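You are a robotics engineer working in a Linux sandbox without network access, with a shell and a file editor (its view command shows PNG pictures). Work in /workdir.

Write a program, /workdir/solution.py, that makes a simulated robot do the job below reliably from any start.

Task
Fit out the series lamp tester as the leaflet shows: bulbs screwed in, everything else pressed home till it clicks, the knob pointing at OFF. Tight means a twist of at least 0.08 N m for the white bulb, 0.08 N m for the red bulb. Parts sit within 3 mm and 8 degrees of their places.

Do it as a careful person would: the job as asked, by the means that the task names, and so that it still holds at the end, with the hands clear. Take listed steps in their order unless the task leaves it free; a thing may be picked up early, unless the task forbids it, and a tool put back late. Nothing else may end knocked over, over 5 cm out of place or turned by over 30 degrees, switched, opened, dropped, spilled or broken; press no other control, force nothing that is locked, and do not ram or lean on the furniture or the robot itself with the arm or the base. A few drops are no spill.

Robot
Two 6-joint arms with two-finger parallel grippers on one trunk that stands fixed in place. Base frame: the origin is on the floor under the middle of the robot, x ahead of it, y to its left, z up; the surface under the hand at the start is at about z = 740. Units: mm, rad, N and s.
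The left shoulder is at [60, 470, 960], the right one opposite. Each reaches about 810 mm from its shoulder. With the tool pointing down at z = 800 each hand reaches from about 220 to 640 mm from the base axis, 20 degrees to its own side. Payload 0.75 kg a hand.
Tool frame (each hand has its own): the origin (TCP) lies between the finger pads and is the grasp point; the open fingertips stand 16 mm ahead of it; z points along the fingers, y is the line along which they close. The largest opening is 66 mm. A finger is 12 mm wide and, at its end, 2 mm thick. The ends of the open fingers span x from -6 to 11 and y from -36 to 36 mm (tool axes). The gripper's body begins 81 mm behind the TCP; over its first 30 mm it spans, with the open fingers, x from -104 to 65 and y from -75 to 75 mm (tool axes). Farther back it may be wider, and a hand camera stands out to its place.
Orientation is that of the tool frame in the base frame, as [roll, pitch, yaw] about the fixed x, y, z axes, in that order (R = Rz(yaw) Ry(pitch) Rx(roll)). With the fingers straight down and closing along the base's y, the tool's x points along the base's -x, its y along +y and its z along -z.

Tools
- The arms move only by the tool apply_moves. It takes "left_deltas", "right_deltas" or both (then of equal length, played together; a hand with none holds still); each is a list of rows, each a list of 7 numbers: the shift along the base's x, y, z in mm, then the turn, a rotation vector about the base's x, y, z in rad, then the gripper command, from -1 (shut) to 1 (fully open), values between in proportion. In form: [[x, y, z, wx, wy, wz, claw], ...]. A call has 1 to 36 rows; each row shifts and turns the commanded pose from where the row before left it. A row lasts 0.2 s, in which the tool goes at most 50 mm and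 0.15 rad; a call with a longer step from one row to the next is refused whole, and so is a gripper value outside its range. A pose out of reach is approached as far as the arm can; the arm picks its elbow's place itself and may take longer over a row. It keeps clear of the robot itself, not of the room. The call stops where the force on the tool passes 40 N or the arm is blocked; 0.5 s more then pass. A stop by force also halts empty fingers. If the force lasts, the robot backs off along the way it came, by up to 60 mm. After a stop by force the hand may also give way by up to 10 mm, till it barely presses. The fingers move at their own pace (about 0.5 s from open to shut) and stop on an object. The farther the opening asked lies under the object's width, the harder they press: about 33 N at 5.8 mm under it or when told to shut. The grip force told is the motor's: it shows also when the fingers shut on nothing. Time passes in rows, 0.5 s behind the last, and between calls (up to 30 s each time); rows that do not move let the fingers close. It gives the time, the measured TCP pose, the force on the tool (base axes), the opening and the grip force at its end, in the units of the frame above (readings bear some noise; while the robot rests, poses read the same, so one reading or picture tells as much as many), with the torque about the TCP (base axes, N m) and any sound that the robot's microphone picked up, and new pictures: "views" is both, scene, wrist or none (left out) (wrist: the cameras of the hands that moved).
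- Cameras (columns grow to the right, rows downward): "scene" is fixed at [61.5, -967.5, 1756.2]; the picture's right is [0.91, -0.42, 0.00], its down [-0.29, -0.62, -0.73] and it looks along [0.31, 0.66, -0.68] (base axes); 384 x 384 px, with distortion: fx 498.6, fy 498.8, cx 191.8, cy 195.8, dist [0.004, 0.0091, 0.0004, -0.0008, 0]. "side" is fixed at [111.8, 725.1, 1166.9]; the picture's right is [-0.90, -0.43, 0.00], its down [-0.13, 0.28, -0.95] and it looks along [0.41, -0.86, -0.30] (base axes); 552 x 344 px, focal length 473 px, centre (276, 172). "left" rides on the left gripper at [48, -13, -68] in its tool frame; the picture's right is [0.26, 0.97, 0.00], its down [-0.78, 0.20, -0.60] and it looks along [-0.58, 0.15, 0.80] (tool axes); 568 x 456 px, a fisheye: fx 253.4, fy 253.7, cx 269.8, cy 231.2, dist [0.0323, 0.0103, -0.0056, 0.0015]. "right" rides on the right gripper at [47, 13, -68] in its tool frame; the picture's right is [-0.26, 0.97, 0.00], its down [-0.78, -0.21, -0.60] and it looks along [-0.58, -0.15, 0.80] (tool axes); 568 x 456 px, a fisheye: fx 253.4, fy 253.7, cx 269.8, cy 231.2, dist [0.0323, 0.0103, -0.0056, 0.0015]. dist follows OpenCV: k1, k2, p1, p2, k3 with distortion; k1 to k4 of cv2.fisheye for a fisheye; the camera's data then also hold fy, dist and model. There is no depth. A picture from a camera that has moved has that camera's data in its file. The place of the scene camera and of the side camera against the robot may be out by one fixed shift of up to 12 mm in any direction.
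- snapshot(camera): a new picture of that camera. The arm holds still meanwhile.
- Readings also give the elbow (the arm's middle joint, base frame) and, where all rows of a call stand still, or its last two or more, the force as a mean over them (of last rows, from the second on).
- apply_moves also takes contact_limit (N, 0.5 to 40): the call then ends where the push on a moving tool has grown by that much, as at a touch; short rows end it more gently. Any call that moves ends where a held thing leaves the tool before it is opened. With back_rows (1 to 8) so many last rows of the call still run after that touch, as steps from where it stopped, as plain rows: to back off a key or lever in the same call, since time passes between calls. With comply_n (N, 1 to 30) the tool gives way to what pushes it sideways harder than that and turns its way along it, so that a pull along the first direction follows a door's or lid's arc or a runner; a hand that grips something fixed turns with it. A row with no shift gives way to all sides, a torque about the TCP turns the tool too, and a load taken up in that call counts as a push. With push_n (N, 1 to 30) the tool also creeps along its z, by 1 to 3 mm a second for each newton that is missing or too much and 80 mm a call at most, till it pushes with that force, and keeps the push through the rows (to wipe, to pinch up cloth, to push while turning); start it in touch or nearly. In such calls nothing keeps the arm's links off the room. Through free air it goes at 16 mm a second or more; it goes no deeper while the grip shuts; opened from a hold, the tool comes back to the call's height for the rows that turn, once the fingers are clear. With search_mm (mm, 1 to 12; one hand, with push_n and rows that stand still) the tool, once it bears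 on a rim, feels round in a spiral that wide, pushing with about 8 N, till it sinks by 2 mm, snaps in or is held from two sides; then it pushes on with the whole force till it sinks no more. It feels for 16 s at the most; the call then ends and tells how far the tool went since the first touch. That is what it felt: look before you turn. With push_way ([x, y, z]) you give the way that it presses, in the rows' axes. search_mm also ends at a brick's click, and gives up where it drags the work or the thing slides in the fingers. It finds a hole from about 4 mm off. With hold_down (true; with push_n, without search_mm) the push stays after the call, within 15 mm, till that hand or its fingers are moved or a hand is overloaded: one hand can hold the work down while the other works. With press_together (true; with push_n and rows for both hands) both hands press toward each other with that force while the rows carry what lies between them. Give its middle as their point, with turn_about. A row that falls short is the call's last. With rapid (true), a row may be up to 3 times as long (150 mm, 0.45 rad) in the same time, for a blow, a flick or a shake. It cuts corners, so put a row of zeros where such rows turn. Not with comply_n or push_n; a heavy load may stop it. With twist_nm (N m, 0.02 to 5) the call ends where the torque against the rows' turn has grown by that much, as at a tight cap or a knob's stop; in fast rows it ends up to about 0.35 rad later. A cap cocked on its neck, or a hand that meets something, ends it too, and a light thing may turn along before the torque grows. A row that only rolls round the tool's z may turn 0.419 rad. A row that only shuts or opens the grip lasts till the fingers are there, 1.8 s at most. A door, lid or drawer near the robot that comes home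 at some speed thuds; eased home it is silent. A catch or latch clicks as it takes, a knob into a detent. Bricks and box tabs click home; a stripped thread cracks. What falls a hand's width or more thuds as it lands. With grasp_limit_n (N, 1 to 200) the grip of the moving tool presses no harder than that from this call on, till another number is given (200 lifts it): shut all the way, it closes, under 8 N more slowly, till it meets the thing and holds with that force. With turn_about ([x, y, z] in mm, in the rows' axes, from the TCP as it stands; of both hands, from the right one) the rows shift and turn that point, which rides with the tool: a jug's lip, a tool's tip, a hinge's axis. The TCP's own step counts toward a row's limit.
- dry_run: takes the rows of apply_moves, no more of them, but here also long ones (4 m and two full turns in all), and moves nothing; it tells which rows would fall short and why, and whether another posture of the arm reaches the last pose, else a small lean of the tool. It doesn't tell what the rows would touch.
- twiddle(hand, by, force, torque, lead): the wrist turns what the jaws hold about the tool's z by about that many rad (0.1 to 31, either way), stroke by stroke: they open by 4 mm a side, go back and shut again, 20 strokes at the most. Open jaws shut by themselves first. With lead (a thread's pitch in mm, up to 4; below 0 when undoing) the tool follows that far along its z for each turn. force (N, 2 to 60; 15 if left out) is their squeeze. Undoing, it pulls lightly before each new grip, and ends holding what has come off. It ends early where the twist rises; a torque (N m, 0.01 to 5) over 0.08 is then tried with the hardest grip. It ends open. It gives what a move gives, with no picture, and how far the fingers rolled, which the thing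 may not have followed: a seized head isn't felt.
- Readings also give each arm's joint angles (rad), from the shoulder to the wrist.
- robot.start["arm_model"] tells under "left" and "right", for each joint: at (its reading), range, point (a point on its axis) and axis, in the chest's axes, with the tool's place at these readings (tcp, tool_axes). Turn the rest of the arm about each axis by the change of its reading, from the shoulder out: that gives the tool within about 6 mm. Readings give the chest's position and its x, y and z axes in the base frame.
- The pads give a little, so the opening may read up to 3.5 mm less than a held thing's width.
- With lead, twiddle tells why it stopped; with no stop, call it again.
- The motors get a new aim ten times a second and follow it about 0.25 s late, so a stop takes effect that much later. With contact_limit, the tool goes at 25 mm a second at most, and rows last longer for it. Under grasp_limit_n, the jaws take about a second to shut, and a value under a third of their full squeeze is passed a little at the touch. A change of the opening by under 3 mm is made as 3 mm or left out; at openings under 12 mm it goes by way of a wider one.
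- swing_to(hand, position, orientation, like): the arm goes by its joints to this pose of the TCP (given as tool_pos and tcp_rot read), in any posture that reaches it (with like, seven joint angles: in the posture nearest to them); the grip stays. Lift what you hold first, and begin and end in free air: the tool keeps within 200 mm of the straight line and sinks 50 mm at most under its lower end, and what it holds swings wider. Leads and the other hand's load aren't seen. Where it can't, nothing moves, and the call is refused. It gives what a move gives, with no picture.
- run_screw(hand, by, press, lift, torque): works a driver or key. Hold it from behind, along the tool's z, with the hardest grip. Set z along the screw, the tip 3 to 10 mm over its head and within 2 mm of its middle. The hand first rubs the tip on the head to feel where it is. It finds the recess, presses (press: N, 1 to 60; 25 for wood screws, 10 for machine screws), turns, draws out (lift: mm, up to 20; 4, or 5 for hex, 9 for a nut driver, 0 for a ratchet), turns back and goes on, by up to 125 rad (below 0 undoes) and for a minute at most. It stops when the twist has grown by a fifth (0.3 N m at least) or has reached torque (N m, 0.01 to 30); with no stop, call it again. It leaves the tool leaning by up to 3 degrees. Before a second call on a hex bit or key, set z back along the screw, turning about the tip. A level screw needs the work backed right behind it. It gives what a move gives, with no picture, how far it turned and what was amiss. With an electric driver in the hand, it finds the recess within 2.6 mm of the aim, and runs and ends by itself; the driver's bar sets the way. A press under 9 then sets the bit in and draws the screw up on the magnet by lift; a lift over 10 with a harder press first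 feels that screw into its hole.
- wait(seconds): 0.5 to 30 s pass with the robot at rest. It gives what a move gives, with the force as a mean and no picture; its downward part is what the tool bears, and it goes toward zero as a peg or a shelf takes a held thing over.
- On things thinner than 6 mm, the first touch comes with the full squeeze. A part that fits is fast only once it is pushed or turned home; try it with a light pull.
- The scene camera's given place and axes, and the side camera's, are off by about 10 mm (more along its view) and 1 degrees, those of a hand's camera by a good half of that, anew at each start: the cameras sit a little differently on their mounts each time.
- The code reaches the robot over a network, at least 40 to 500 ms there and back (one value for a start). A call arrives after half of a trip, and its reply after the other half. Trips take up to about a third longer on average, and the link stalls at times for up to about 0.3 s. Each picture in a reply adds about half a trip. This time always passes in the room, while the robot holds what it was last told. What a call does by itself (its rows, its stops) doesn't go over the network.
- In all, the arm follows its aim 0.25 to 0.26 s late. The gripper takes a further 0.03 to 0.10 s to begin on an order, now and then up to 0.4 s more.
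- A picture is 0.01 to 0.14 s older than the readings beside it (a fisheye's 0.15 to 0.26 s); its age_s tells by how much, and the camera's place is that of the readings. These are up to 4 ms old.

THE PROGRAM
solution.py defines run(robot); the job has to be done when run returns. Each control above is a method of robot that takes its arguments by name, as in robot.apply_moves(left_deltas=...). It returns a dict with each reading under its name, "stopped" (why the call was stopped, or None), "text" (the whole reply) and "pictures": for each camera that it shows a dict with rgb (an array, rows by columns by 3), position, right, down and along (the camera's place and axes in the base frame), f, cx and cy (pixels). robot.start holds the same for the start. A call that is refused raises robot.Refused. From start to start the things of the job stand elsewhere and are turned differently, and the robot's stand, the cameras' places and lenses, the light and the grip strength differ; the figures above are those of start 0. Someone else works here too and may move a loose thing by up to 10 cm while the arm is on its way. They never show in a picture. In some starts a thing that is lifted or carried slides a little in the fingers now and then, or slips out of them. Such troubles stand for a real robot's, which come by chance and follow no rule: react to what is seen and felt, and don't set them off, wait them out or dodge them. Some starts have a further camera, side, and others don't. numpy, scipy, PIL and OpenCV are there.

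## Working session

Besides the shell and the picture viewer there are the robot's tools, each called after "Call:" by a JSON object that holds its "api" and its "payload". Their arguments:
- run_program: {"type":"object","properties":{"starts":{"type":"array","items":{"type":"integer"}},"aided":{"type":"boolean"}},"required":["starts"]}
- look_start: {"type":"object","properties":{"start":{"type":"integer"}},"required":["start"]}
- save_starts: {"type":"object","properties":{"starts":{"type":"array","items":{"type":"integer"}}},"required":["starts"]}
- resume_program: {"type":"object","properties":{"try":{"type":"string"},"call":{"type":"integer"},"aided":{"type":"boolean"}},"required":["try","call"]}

Start 0 reads:
time_s: 0.0
left_tool_pos: [335.7, 110.1, 1030.6]
left_tcp_rot: [3.124, -0.014, 3.14]
left_contact_force: [-1.0, -1.1, 0.0]
left_ft_torque: [0.02, -0.02, -0.01]
left_finger_gap: 66.0
left_gripper_force: 0.2
left_joint angles: [0.916, 0.347, 0.0, 1.196, 0.0, 1.621, 0.913]
left_elbow: [155.9, 345.0, 1221.9]
right_tool_pos: [312.5, -165.7, 1106.1]
right_tcp_rot: [-3.13, -0.012, -3.136]
right_contact_force: [-0.3, 0.0, 0.7]
right_ft_torque: [-0.04, -0.01, 0.01]
right_finger_gap: 66.0
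right_gripper_force: 0.1
right_joint angles: [0.878, 0.154, 0.0, 1.222, 0.002, 1.785, 0.873]
right_elbow: [127.1, -388.9, 1247.0]
chest position: [0.1, 0.1, 960.2]
chest axes: [[1.0, 0.0004, 0.0], [-0.0004, 1.0, 0.0], [0.0, 0.0, 1.0]]
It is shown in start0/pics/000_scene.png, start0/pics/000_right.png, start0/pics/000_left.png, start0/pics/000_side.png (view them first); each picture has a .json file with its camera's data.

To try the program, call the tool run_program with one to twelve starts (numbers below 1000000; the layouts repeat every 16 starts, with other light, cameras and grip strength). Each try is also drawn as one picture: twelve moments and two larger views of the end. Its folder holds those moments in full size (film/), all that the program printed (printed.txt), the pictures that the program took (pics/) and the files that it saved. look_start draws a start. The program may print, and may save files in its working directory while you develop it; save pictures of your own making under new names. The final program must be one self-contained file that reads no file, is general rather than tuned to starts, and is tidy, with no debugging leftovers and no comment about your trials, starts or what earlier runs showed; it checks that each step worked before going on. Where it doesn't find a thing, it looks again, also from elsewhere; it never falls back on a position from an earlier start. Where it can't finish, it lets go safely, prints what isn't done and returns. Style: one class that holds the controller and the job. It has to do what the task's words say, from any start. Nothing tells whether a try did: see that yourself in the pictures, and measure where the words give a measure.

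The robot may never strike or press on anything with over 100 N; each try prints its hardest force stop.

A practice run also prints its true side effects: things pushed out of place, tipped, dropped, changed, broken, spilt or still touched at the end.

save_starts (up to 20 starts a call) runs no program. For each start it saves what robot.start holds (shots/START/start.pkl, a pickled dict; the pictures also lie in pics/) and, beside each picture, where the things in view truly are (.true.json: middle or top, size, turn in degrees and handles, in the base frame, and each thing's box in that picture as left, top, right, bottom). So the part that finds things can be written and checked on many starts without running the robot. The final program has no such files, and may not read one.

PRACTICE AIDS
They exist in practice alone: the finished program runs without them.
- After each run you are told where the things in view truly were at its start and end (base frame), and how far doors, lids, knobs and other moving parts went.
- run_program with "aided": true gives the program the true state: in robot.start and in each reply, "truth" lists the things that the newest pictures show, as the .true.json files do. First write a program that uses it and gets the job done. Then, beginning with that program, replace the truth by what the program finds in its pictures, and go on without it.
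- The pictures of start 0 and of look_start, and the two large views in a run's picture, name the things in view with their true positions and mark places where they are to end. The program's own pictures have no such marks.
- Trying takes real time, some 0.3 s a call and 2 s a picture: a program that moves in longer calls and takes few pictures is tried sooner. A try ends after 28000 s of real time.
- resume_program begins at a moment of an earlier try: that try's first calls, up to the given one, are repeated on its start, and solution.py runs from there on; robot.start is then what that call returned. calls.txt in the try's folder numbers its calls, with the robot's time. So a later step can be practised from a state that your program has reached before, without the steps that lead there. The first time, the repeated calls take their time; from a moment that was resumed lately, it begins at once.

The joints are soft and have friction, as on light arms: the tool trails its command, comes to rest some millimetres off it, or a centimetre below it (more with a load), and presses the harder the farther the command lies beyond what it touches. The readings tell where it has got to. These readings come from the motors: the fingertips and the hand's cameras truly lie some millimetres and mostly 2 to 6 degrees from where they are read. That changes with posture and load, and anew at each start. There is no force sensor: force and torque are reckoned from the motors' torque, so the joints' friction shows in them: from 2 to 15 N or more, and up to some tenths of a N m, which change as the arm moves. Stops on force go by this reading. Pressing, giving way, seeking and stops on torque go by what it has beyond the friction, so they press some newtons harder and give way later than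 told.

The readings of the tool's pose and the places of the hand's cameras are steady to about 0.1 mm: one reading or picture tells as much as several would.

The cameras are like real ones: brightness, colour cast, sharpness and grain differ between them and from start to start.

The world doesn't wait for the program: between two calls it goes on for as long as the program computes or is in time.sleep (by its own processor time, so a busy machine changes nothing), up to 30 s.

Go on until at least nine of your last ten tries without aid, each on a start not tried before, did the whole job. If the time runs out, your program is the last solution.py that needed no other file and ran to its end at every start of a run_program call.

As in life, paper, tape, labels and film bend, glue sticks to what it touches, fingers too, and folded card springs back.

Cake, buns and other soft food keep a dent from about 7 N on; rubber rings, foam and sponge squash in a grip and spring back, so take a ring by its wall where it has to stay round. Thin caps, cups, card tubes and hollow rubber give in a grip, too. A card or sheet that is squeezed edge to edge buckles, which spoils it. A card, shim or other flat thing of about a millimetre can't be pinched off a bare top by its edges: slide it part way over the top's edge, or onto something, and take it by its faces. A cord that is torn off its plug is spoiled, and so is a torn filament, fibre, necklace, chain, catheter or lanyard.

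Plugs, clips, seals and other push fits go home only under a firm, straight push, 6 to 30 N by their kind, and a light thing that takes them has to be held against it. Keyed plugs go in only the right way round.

```bash
cd /workdir; ls -laR . | head -50; cat start0/pics/*.json; nproc; free -g; python3 -V
```

```text
.:
total 16
drwxr-xr-x  4 agent agent 4096 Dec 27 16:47 .
drwxr-xr-x 22 root  root  4096 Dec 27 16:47 ..
drwxr-xr-x  2 agent agent 4096 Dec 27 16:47 pics
drwxr-xr-x  3 agent agent 4096 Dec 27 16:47 start0

./pics:
total 8
drwxr-xr-x 2 agent agent 4096 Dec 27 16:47 .
drwxr-xr-x 4 agent agent 4096 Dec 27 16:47 ..

./start0:
total 12
drwxr-xr-x 3 agent agent 4096 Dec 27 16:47 .
drwxr-xr-x 4 agent agent 4096 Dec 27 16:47 ..
drwxr-xr-x 2 agent agent 4096 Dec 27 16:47 pics

./start0/pics:
total 1336
drwxr-xr-x 2 agent agent   4096 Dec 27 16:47 .
drwxr-xr-x 3 agent agent   4096 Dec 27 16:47 ..
-rw-r--r-- 1 agent agent    270 Jan  1  1970 000_left.json
-rw-r--r-- 1 agent agent 366044 Jan  1  1970 000_left.png
-rw-r--r-- 1 agent agent    273 Jan  1  1970 000_right.json
-rw-r--r-- 1 agent agent 393314 Jan  1  1970 000_right.png
-rw-r--r-- 1 agent agent    270 Jan  1  1970 000_scene.json
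-rw-r--r-- 1 agent agent 253072 Jan  1  1970 000_scene.png
-rw-r--r-- 1 agent agent    196 Jan  1  1970 000_side.json
-rw-r--r-- 1 agent agent 320835 Jan  1  1970 000_side.png
{"position": [289.5, 96.5, 1098.6], "right": [-0.2538, 0.9671, 0.0203], "down": [0.7846, 0.1936, 0.589], "along": [0.5657, 0.1654, -0.8079], "f": 253.4, "cx": 269.8, "cy": 231.2, "fy": 253.7, "dist": [0.0323, 0.0103, -0.0056, 0.0015], "model": "fisheye", "age_s": 0.224}{"position": [266.5, -153.1, 1174.4], "right": [0.2504, 0.968, -0.016], "down": [0.7849, -0.1933, 0.5886], "along": [0.5667, -0.1599, -0.8083], "f": 253.4, "cx": 269.8, "cy": 231.2, "fy": 253.7, "dist": [0.0323, 0.0103, -0.0056, 0.0015], "model": "fisheye", "age_s": 0.249}{"position": [61.5, -967.5, 1756.2], "right": [0.9075, -0.42, 0.0], "down": [-0.2863, -0.6186, -0.7317], "along": [0.3073, 0.664, -0.6817], "f": 498.6, "cx": 191.8, "cy": 195.8, "fy": 498.8, "dist": [0.004, 0.0091, 0.0004, -0.0008, 0], "model": "radial", "age_s": 0.029}{"position": [111.8, 725.1, 1166.9], "right": [-0.902, -0.4317, 0.0], "down": [-0.1316, 0.2751, -0.9524], "along": [0.4111, -0.8591, -0.3049], "f": 472.6, "cx": 276.0, "cy": 172.0, "age_s": 0.025}2
               total        used        free      shared  buff/cache   available
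Mem:               3           0           3           0           0           3
Swap:              0           0           0
Python 3.13.15
```

View /workdir/start0/pics/000_scene.png

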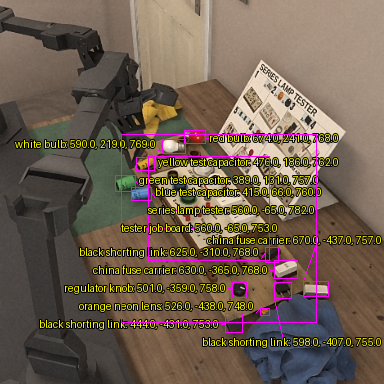

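View /workdir/start0/pics/000_right.png

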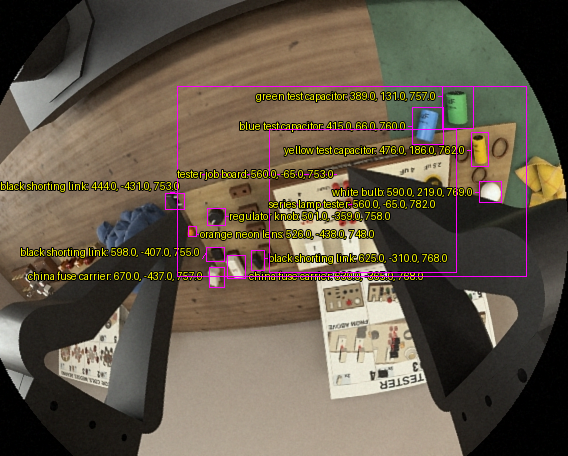

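View /workdir/start0/pics/000_left.png

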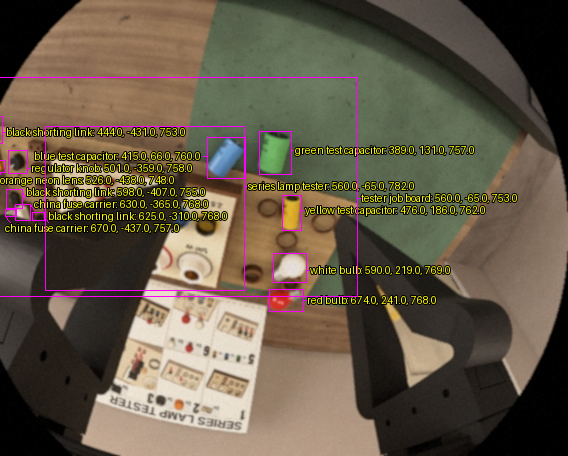

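View /workdir/start0/pics/000_side.png

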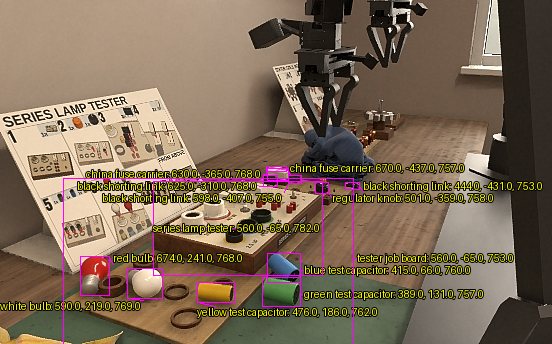

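Call:
{"api": "save_starts", "payload": {"starts": [0,1,2,3,4,5,6,7,8,9,10,11,12,13,14,15]}}

```text
shots/0: start.pkl, pics/000_scene.true.json, pics/000_right.true.json, pics/000_left.true.json, pics/000_side.true.json
shots/1: start.pkl, pics/000_scene.true.json, pics/000_right.true.json, pics/000_left.true.json, pics/000_side.true.json
shots/2: start.pkl, pics/000_scene.true.json, pics/000_right.true.json, pics/000_left.true.json, pics/000_side.true.json
shots/3: start.pkl, pics/000_scene.true.json, pics/000_right.true.json, pics/000_left.true.json, pics/000_side.true.json
shots/4: start.pkl, pics/000_scene.true.json, pics/000_right.true.json, pics/000_left.true.json, pics/000_side.true.json
shots/5: start.pkl, pics/000_scene.true.json, pics/000_right.true.json, pics/000_left.true.json, pics/000_side.true.json
shots/6: start.pkl, pics/000_scene.true.json, pics/000_right.true.json, pics/000_left.true.json, pics/000_side.true.json
shots/7: start.pkl, pics/000_scene.true.json, pics/000_right.true.json, pics/000_left.true.json, pics/000_side.true.json
shots/8: start.pkl, pics/000_scene.true.json, pics/000_right.true.json, pics/000_left.true.json, pics/000_side.true.json
shots/9: start.pkl, pics/000_scene.true.json, pics/000_right.true.json, pics/000_left.true.json, pics/000_side.true.json
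shots/10: start.pkl, pics/000_scene.true.json, pics/000_right.true.json, pics/000_left.true.json, pics/000_side.true.json
shots/11: start.pkl, pics/000_scene.true.json, pics/000_right.true.json, pics/000_left.true.json, pics/000_side.true.json
shots/12: start.pkl, pics/000_scene.true.json, pics/000_right.true.json, pics/000_left.true.json, pics/000_side.true.json
shots/13: start.pkl, pics/000_scene.true.json, pics/000_right.true.json, pics/000_left.true.json, pics/000_side.true.json
shots/14: start.pkl, pics/000_scene.true.json, pics/000_right.true.json, pics/000_left.true.json, pics/000_side.true.json
shots/15: start.pkl, pics/000_scene.true.json, pics/000_right.true.json, pics/000_left.true.json, pics/000_side.true.json
```

```bash
cd /workdir; ls shots/0 shots/0/pics; cat shots/0/pics/000_scene.true.json; echo; python3 -c "
import pickle,pprint
s=pickle.load(open('shots/0/start.pkl','rb'))
for k,v in s.items():
    if k=='pictures':
        for c,p in v.items(): print(c,{a:(b.shape if hasattr(b,'shape') else b) for a,b in p.items()})
    else: print(k,':',v)
"; pip list 2>/dev/null
```

```text
shots/0:
pics
start.pkl

shots/0/pics:
000_left.json
000_left.png
000_left.true.json
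000_right.json
000_right.png
000_right.true.json
000_scene.json
000_scene.png
000_scene.true.json
000_side.json
000_side.png
000_side.true.json
{"time_s": 0.0, "things": [{"name": "white bulb", "centre": [590.0, 219.0, 769.0], "size": [45.0, 45.0, 74.0], "yaw": 25.0, "tilt": 78, "foot_top_z": [735.0, 802.0], "box": [162, 139, 185, 153]}, {"name": "red bulb", "centre": [674.0, 241.0, 768.0], "size": [45.0, 45.0, 74.0], "yaw": 176.0, "tilt": 78, "foot_top_z": [733.0, 802.0], "box": [184, 130, 205, 143]}, {"name": "china fuse carrier", "centre": [670.0, -437.0, 757.0], "size": [22.0, 56.0, 34.0], "yaw": -90.0, "tilt": 103, "foot_top_z": [740.0, 775.0], "box": [303, 281, 328, 296]}, {"name": "china fuse carrier", "centre": [630.0, -365.0, 768.0], "size": [22.0, 56.0, 34.0], "yaw": -90.0, "tilt": 0, "foot_top_z": [751.0, 785.0], "box": [274, 260, 297, 278]}, {"name": "yellow test capacitor", "centre": [476.0, 186.0, 762.0], "size": [25.0, 25.0, 52.0], "yaw": -76.0, "tilt": 90, "foot_top_z": [748.0, 775.0], "box": [136, 157, 154, 170]}, {"name": "blue test capacitor", "centre": [415.0, 66.0, 760.0], "size": [30.0, 30.0, 52.0], "yaw": 128.0, "tilt": 101, "foot_top_z": [738.0, 781.0], "box": [131, 187, 151, 200]}, {"name": "green test capacitor", "centre": [389.0, 131.0, 757.0], "size": [35.0, 35.0, 52.0], "yaw": 4.0, "tilt": 90, "foot_top_z": [740.0, 775.0], "box": [115, 175, 135, 191]}, {"name": "black shorting link", "centre": [625.0, -310.0, 768.0], "size": [33.0, 13.0, 38.0], "yaw": 12.0, "tilt": 0, "foot_top_z": [749.0, 787.0], "box": [265, 247, 278, 262]}, {"name": "black shorting link", "centre": [444.0, -431.0, 753.0], "size": [33.0, 13.0, 38.0], "yaw": -1.0, "tilt": 113, "foot_top_z": [740.0, 767.0], "box": [225, 313, 242, 332]}, {"name": "black shorting link", "centre":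 [598.0, -407.0, 755.0], "size": [33.0, 13.0, 38.0], "yaw": 175.0, "tilt": 90, "foot_top_z": [749.0, 762.0], "box": [274, 282, 291, 298]}, {"name": "regulator knob", "centre": [501.0, -359.0, 758.0], "size": [32.0, 31.0, 19.0], "yaw": -144.0, "tilt": 0, "foot_top_z": [749.0, 768.0], "box": [232, 282, 246, 297]}, {"name": "orange neon lens", "centre": [526.0, -438.0, 748.0], "size": [18.0, 18.0, 17.0], "yaw": 96.0, "tilt": 0, "foot_top_z": [740.0, 757.0], "box": [260, 308, 269, 315]}, {"name": "series lamp tester", "centre": [560.0, -65.0, 782.0], "size": [332.0, 212.0, 67.0], "yaw": -90.0, "tilt": 0, "foot_top_z": [749.0, 816.0], "box": [148, 156, 269, 260]}, {"name": "tester job board", "centre": [560.0, -65.0, 753.0], "size": [720.0, 250.0, 27.0], "yaw": -90.0, "tilt": 0, "foot_top_z": [740.0, 767.0], "box": [121, 134, 316, 322]}]}
stopped : None
text : time_s: 0.0
left_tool_pos: [335.7, 110.1, 1030.6]
left_tcp_rot: [3.124, -0.014, 3.14]
left_contact_force: [-1.0, -1.1, 0.0]
left_ft_torque: [0.02, -0.02, -0.01]
left_finger_gap: 66.0
left_gripper_force: 0.2
left_joint angles: [0.916, 0.347, 0.0, 1.196, 0.0, 1.621, 0.913]
left_elbow: [155.9, 345.0, 1221.9]
right_tool_pos: [312.5, -165.7, 1106.1]
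right_tcp_rot: [-3.13, -0.012, -3.136]
right_contact_force: [-0.3, 0.0, 0.7]
right_ft_torque: [-0.04, -0.01, 0.01]
right_finger_gap: 66.0
right_gripper_force: 0.1
right_joint angles: [0.878, 0.154, 0.0, 1.222, 0.002, 1.785, 0.873]
right_elbow: [127.1, -388.9, 1247.0]
chest position: [0.1, 0.1, 960.2]
chest axes: [[1.0, 0.0004, 0.0], [-0.0004, 1.0, 0.0], [0.0, 0.0, 1.0]]
time_s : 0.0
left_tool_pos : [335.7, 110.1, 1030.6]
left_tcp_rot : [3.124, -0.014, 3.14]
left_contact_force : [-1.0, -1.1, 0.0]
left_ft_torque : [0.02, -0.02, -0.01]
left_finger_gap : 66.0
left_gripper_force : 0.2
left_joint angles : [0.916, 0.347, 0.0, 1.196, 0.0, 1.621, 0.913]
left_elbow : [155.9, 345.0, 1221.9]
right_tool_pos : [312.5, -165.7, 1106.1]
right_tcp_rot : [-3.13, -0.012, -3.136]
right_contact_force : [-0.3, 0.0, 0.7]
right_ft_torque : [-0.04, -0.01, 0.01]
right_finger_gap : 66.0
right_gripper_force : 0.1
right_joint angles : [0.878, 0.154, 0.0, 1.222, 0.002, 1.785, 0.873]
right_elbow : [127.1, -388.9, 1247.0]
chest position : [0.1, 0.1, 960.2]
chest axes : [[1.0, 0.0004, 0.0], [-0.0004, 1.0, 0.0], [0.0, 0.0, 1.0]]
scene {'position': (3,), 'right': (3,), 'down': (3,), 'along': (3,), 'f': 498.6, 'cx': 191.8, 'cy': 195.8, 'fy': 498.8, 'dist': (5,), 'model': 'radial', 'age_s': 0.029, 'rgb': (384, 384, 3)}
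right {'position': (3,), 'right': (3,), 'down': (3,), 'along': (3,), 'f': 253.4, 'cx': 269.8, 'cy': 231.2, 'fy': 253.7, 'dist': (4,), 'model': 'fisheye', 'age_s': 0.249, 'rgb': (456, 568, 3)}
left {'position': (3,), 'right': (3,), 'down': (3,), 'along': (3,), 'f': 253.4, 'cx': 269.8, 'cy': 231.2, 'fy': 253.7, 'dist': (4,), 'model': 'fisheye', 'age_s': 0.224, 'rgb': (456, 568, 3)}
side {'position': (3,), 'right': (3,), 'down': (3,), 'along': (3,), 'f': 472.6, 'cx': 276.0, 'cy': 172.0, 'age_s': 0.025, 'rgb': (344, 552, 3)}
arm_model : {'left': {'at': [0.91717, 0.34697, 0.0, 1.19573, 0.00052, 1.62124, 0.91333], 'range': [[-3.05433, 3.05433], [-1.81514, 1.22173], [0.0, 0.0], [0.03491, 3.10669], [-3.05433, 3.05433], [-1.8326, 2.19911], [-3.05433, 3.05433]], 'point': [[60.0, 470.0, -48.0], [60.0, 470.0, 0.0], [60.0, 470.0, 0.0], [156.1, 344.6, 261.9], [277.7, 185.8, 267.5], [338.4, 106.5, 270.3], [337.0, 108.3, 165.6]], 'axis': [[0.0, 0.0, -1.0], [0.7939, 0.6081, 0.0], [0.0, 0.0, 0.0], [0.7939, 0.6081, 0.0], [-0.6078, 0.7936, -0.028], [0.7939, 0.6081, -0.0005], [0.014, -0.0175, 0.9997]], 'slides': [False, False, False, False, False, False, False], 'tcp': [335.7, 110.0, 70.6], 'tool_axes': [[-0.9999, 0.0029, 0.0133], [0.0031, 0.9998, 0.0174], [-0.0132, 0.0175, -0.9998]]}, 'right': {'at': [0.8772, 0.15359, 0.0, 1.22121, 0.00192, 1.78512, 0.87179], 'range': [[-3.05433, 3.05433], [-1.81514, 1.22173], [0.0, 0.0], [0.03491, 3.10669], [-3.05433, 3.05433], [-1.8326, 2.19911], [-3.05433, 3.05433]], 'point': [[60.0, -470.0, -48.1], [60.0, -470.0, 0.0], [60.0, -470.0, 0.0], [127.0, -389.5, 287.4], [252.4, -238.6, 326.3], [315.1, -163.2, 345.8], [313.7, -164.6, 241.1]], 'axis': [[0.0, 0.0, 1.0], [-0.7689, 0.6394, 0.0], [0.0, 0.0, 0.0], [-0.7689, 0.6394, 0.0], [0.6271, 0.7542, 0.1948], [-0.7692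, 0.6391, 0.0019], [-0.0132, -0.0128, -0.9998]], 'slides': [False, False, False, False, False, False, False], 'tcp': [312.5, -165.8, 146.1], 'tool_axes': [[-0.9999, -0.0048, 0.0124], [-0.005, 0.9999, -0.0127], [-0.0124, -0.0128, -0.9998]]}}
```

```bash
cd /workdir; python3 -c "
import cv2,numpy,scipy;print(cv2.__version__,numpy.__version__,scipy.__version__)
import importlib
for m in ['torch','sklearn','numba','matplotlib','skimage','jax','mujoco']:
    try: importlib.import_module(m); print(m,'yes')
    except Exception as e: print(m,'no')
"; which gcc g++ cc clang; mkdir -p v; python3 -c "
import cv2
for c,s in (('scene',3),('side',3),('left',2),('right',2)):
    im=cv2.imread(f'shots/0/pics/000_{c}.png'); cv2.imwrite(f'v/{c}.png',cv2.resize(im,None,fx=s,fy=s,interpolation=cv2.INTER_CUBIC))
"
```

```text
4.12.0 2.3.5 1.16.1
torch no
sklearn no
numba no
matplotlib no
skimage no
jax no
mujoco yeswhich: no gcc in (/usr/local/sbin:/usr/local/bin:/usr/sbin:/usr/bin:/sbin:/bin)
which: no g++ in (/usr/local/sbin:/usr/local/bin:/usr/sbin:/usr/bin:/sbin:/bin)
which: no cc in (/usr/local/sbin:/usr/local/bin:/usr/sbin:/usr/bin:/sbin:/bin)
which: no clang in (/usr/local/sbin:/usr/local/bin:/usr/sbin:/usr/bin:/sbin:/bin)
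```

View /workdir/v/side.png

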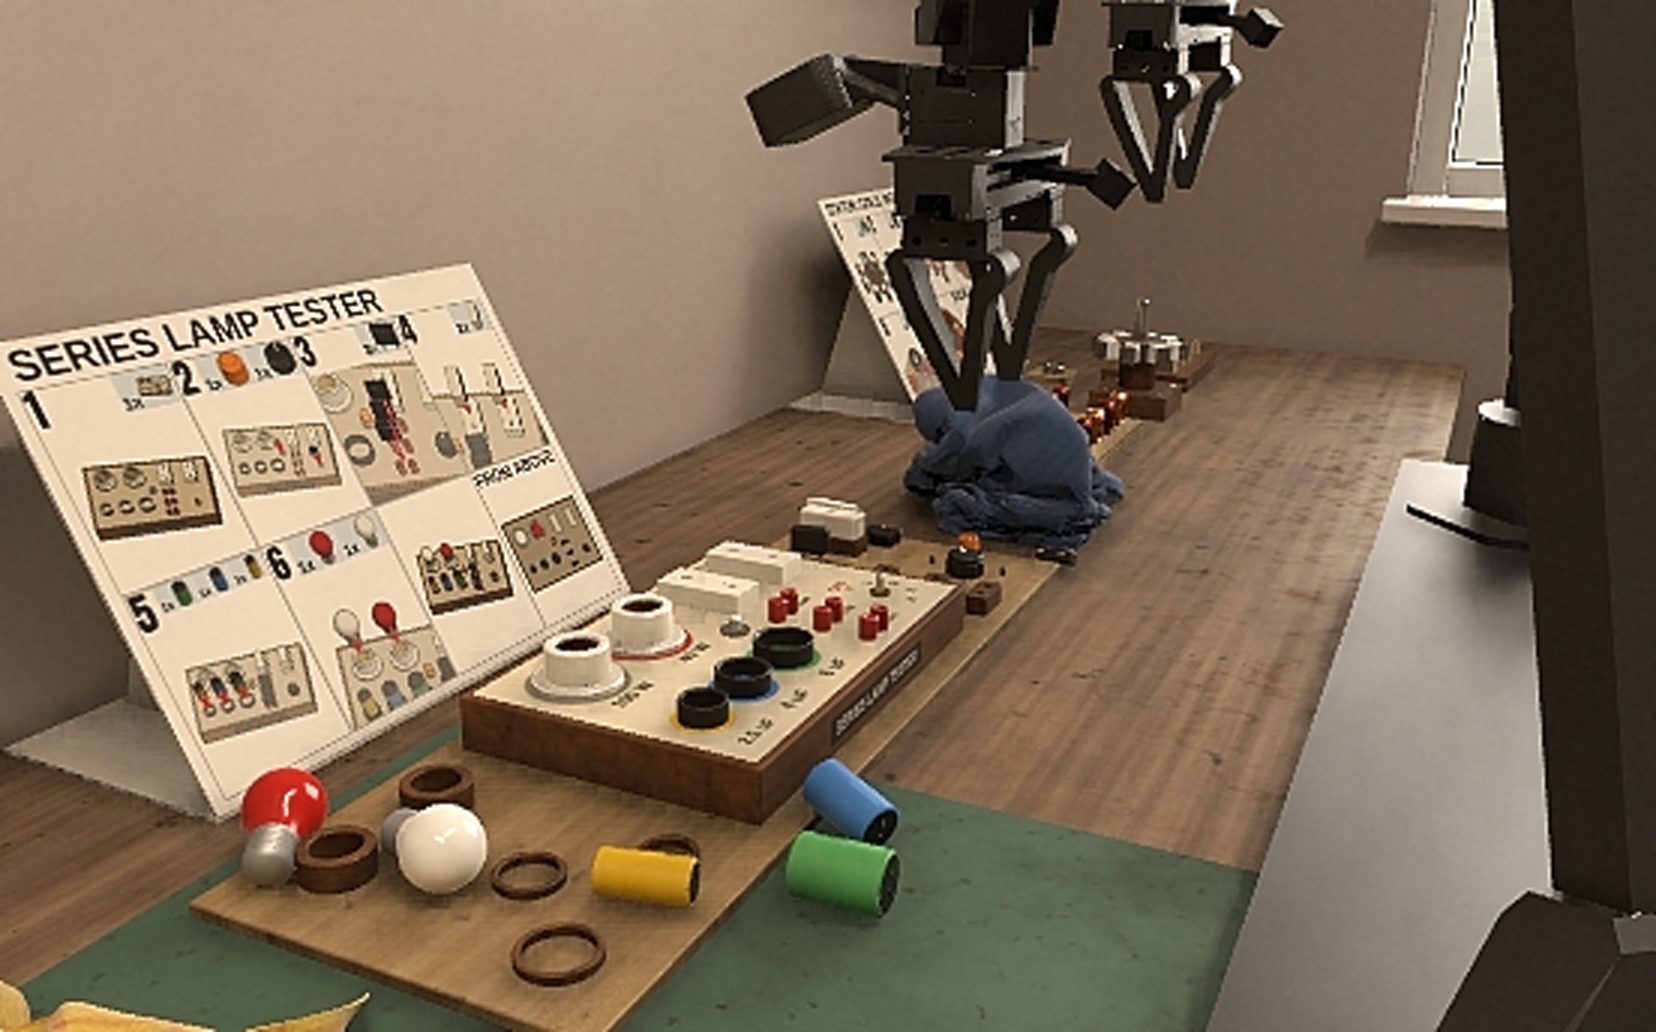

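View /workdir/v/scene.png

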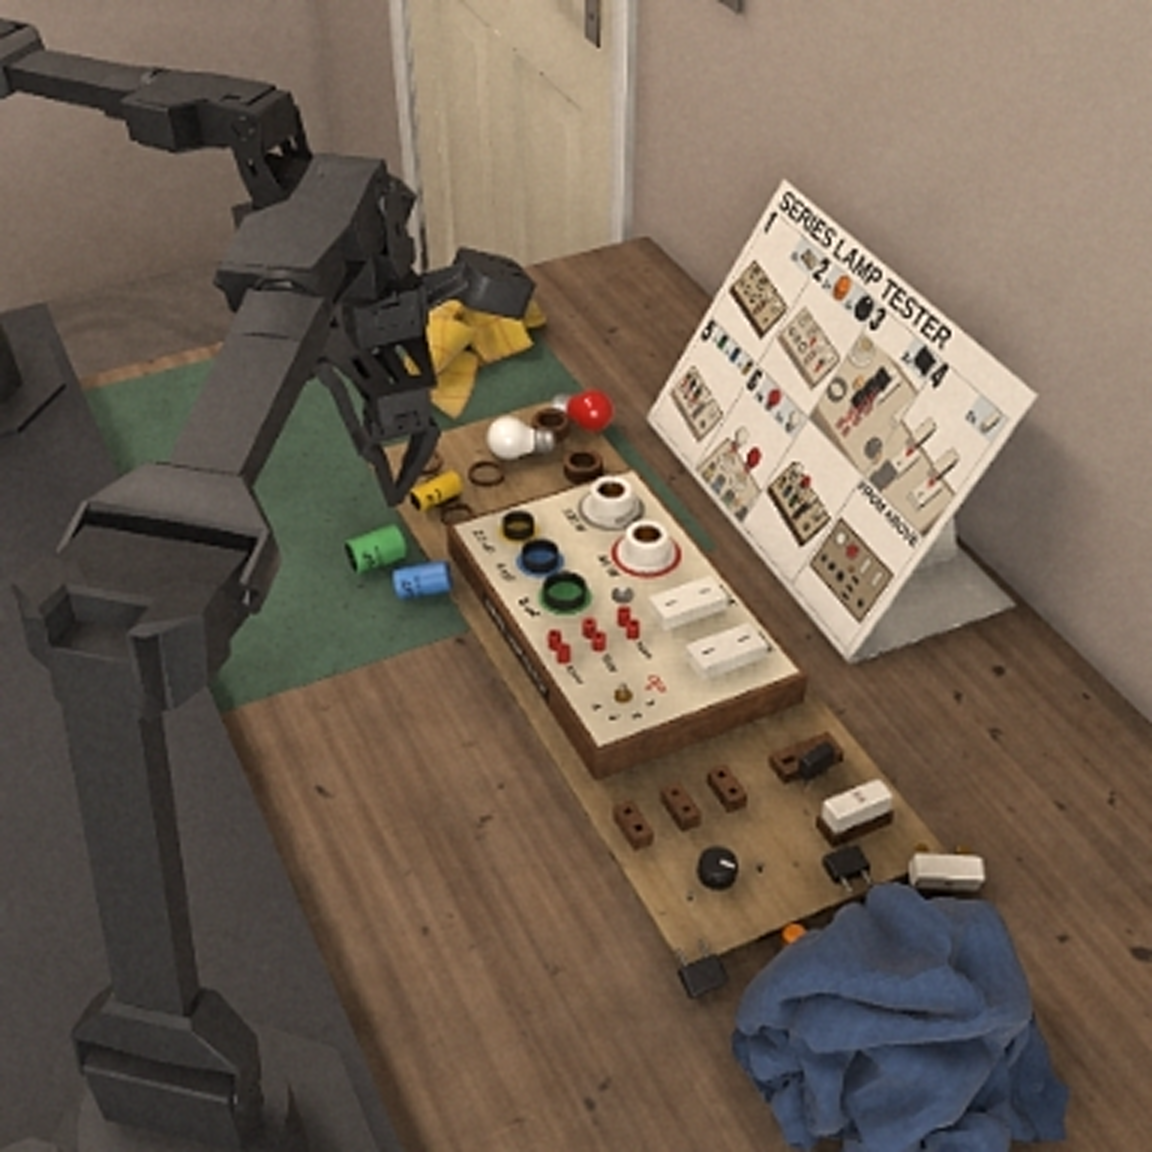

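View /workdir/v/right.png

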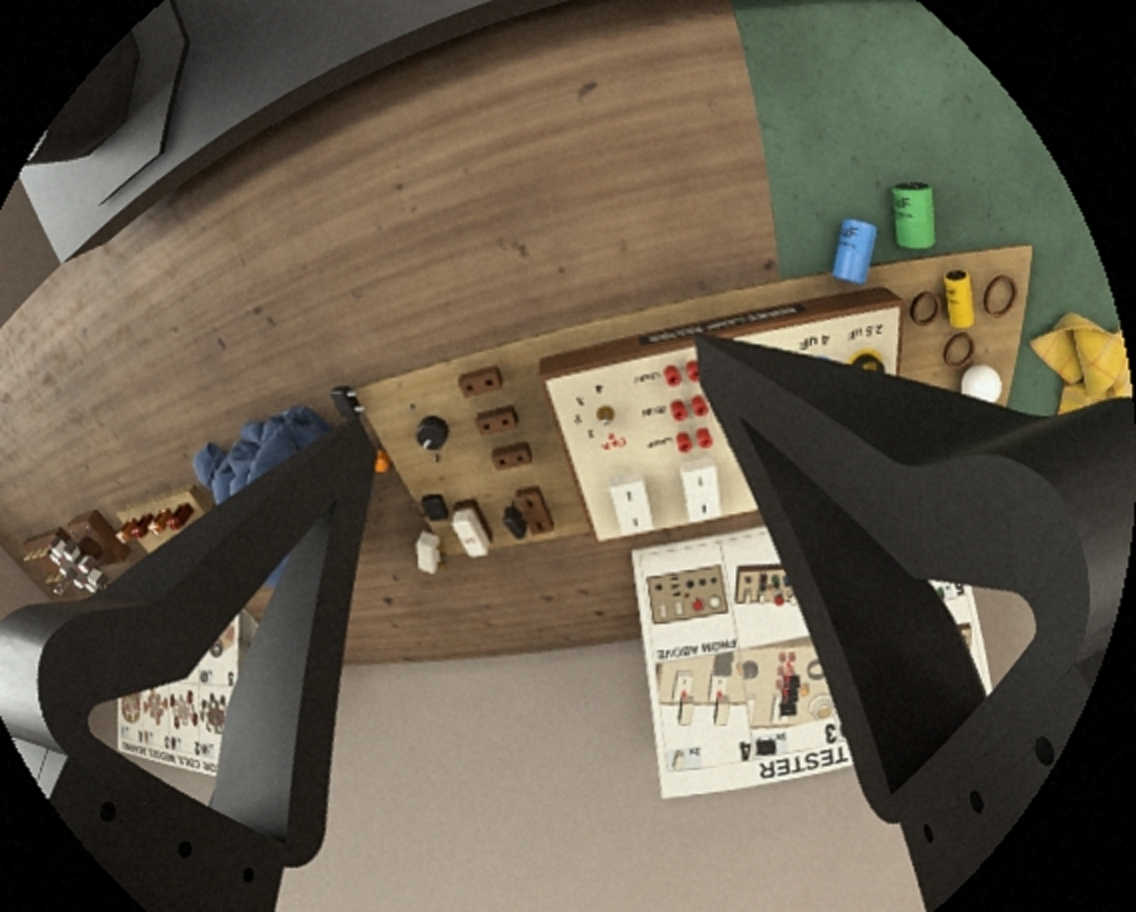

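```bash
cd /workdir; cat > survey.py <<'E'
import json,glob,pickle
for s in range(16):
    T={}
    d=pickle.load(open(f'shots/{s}/start.pkl','rb'))
    print('== start',s,list(d['pictures']), d['left_tool_pos'],d['right_tool_pos'],d['chest position'], d['chest axes'][0])
    for f in glob.glob(f'shots/{s}/pics/*.true.json'):
        for t in json.load(open(f))['things']:
            T[(t['name'],tuple(t['centre']))]=t
    for k in sorted(T):
        t=T[k]; print('  %-24s'%t['name'],t['centre'],t['size'],'yaw',t['yaw'],'tilt',t['tilt'],t['foot_top_z'],{a:b for a,b in t.items() if a not in('name','centre','size','yaw','tilt','foot_top_z','box')} or '')
E
python3 survey.py
```

```text
== start 0 ['scene', 'right', 'left', 'side'] [335.7, 110.1, 1030.6] [312.5, -165.7, 1106.1] [0.1, 0.1, 960.2] [1.0, 0.0004, 0.0]
  black shorting link      [444.0, -431.0, 753.0] [33.0, 13.0, 38.0] yaw -1.0 tilt 113 [740.0, 767.0] 
  black shorting link      [598.0, -407.0, 755.0] [33.0, 13.0, 38.0] yaw 175.0 tilt 90 [749.0, 762.0] 
  black shorting link      [625.0, -310.0, 768.0] [33.0, 13.0, 38.0] yaw 12.0 tilt 0 [749.0, 787.0] 
  blue test capacitor      [415.0, 66.0, 760.0] [30.0, 30.0, 52.0] yaw 128.0 tilt 101 [738.0, 781.0] 
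  china fuse carrier       [630.0, -365.0, 768.0] [22.0, 56.0, 34.0] yaw -90.0 tilt 0 [751.0, 785.0] 
  china fuse carrier       [670.0, -437.0, 757.0] [22.0, 56.0, 34.0] yaw -90.0 tilt 103 [740.0, 775.0] 
  green test capacitor     [389.0, 131.0, 757.0] [35.0, 35.0, 52.0] yaw 4.0 tilt 90 [740.0, 775.0] 
  orange neon lens         [526.0, -438.0, 748.0] [18.0, 18.0, 17.0] yaw 96.0 tilt 0 [740.0, 757.0] 
  red bulb                 [674.0, 241.0, 768.0] [45.0, 45.0, 74.0] yaw 176.0 tilt 78 [733.0, 802.0] 
  regulator knob           [501.0, -359.0, 758.0] [32.0, 31.0, 19.0] yaw -144.0 tilt 0 [749.0, 768.0] 
  series lamp tester       [560.0, -65.0, 782.0] [332.0, 212.0, 67.0] yaw -90.0 tilt 0 [749.0, 816.0] 
  tester job board         [560.0, -65.0, 753.0] [720.0, 250.0, 27.0] yaw -90.0 tilt 0 [740.0, 767.0] 
  white bulb               [590.0, 219.0, 769.0] [45.0, 45.0, 74.0] yaw 25.0 tilt 78 [735.0, 802.0] 
  yellow test capacitor    [476.0, 186.0, 762.0] [25.0, 25.0, 52.0] yaw -76.0 tilt 90 [748.0, 775.0] 
== start 1 ['scene', 'right', 'left', 'side'] [342.1, 240.3, 999.1] [337.2, -100.5, 974.2] [-0.1, -0.0, 959.9] [1.0, 0.0, 0.0]
  black shorting link      [469.0, -187.0, 755.0] [33.0, 13.0, 38.0] yaw -25.0 tilt 90 [749.0, 762.0] 
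  black shorting link      [517.0, -240.0, 755.0] [33.0, 13.0, 38.0] yaw -160.0 tilt 90 [749.0, 762.0] 
  black shorting link      [653.0, -157.0, 746.0] [33.0, 13.0, 38.0] yaw 16.0 tilt 90 [740.0, 753.0] 
  blue test capacitor      [328.0, 353.0, 755.0] [30.0, 30.0, 52.0] yaw -57.0 tilt 90 [740.0, 770.0] Traceback (most recent call last):
  File "/workdir/survey.py", line 10, in <module>
    t=T[k]; print('  %-24s'%t['name'],t['centre'],t['size'],'yaw',t['yaw'],'tilt',t['tilt'],t['foot_top_z'],{a:b for a,b in t.items() if a not in('name','centre','size','yaw','tilt','foot_top_z','box')} or '')
                                                  ~^^^^^^^^
KeyError: 'size'
```

```bash
cd /workdir; python3 -c "
import cv2,numpy as np
for k in range(4):
    ims=[cv2.resize(cv2.imread(f'shots/{s}/pics/000_scene.png'),None,fx=2,fy=2,interpolation=cv2.INTER_CUBIC) for s in range(4*k,4*k+4)]
    cv2.imwrite(f'v/sc{k}.png',np.vstack([np.hstack(ims[:2]),np.hstack(ims[2:])]))
"
```

```text
(no output)
```

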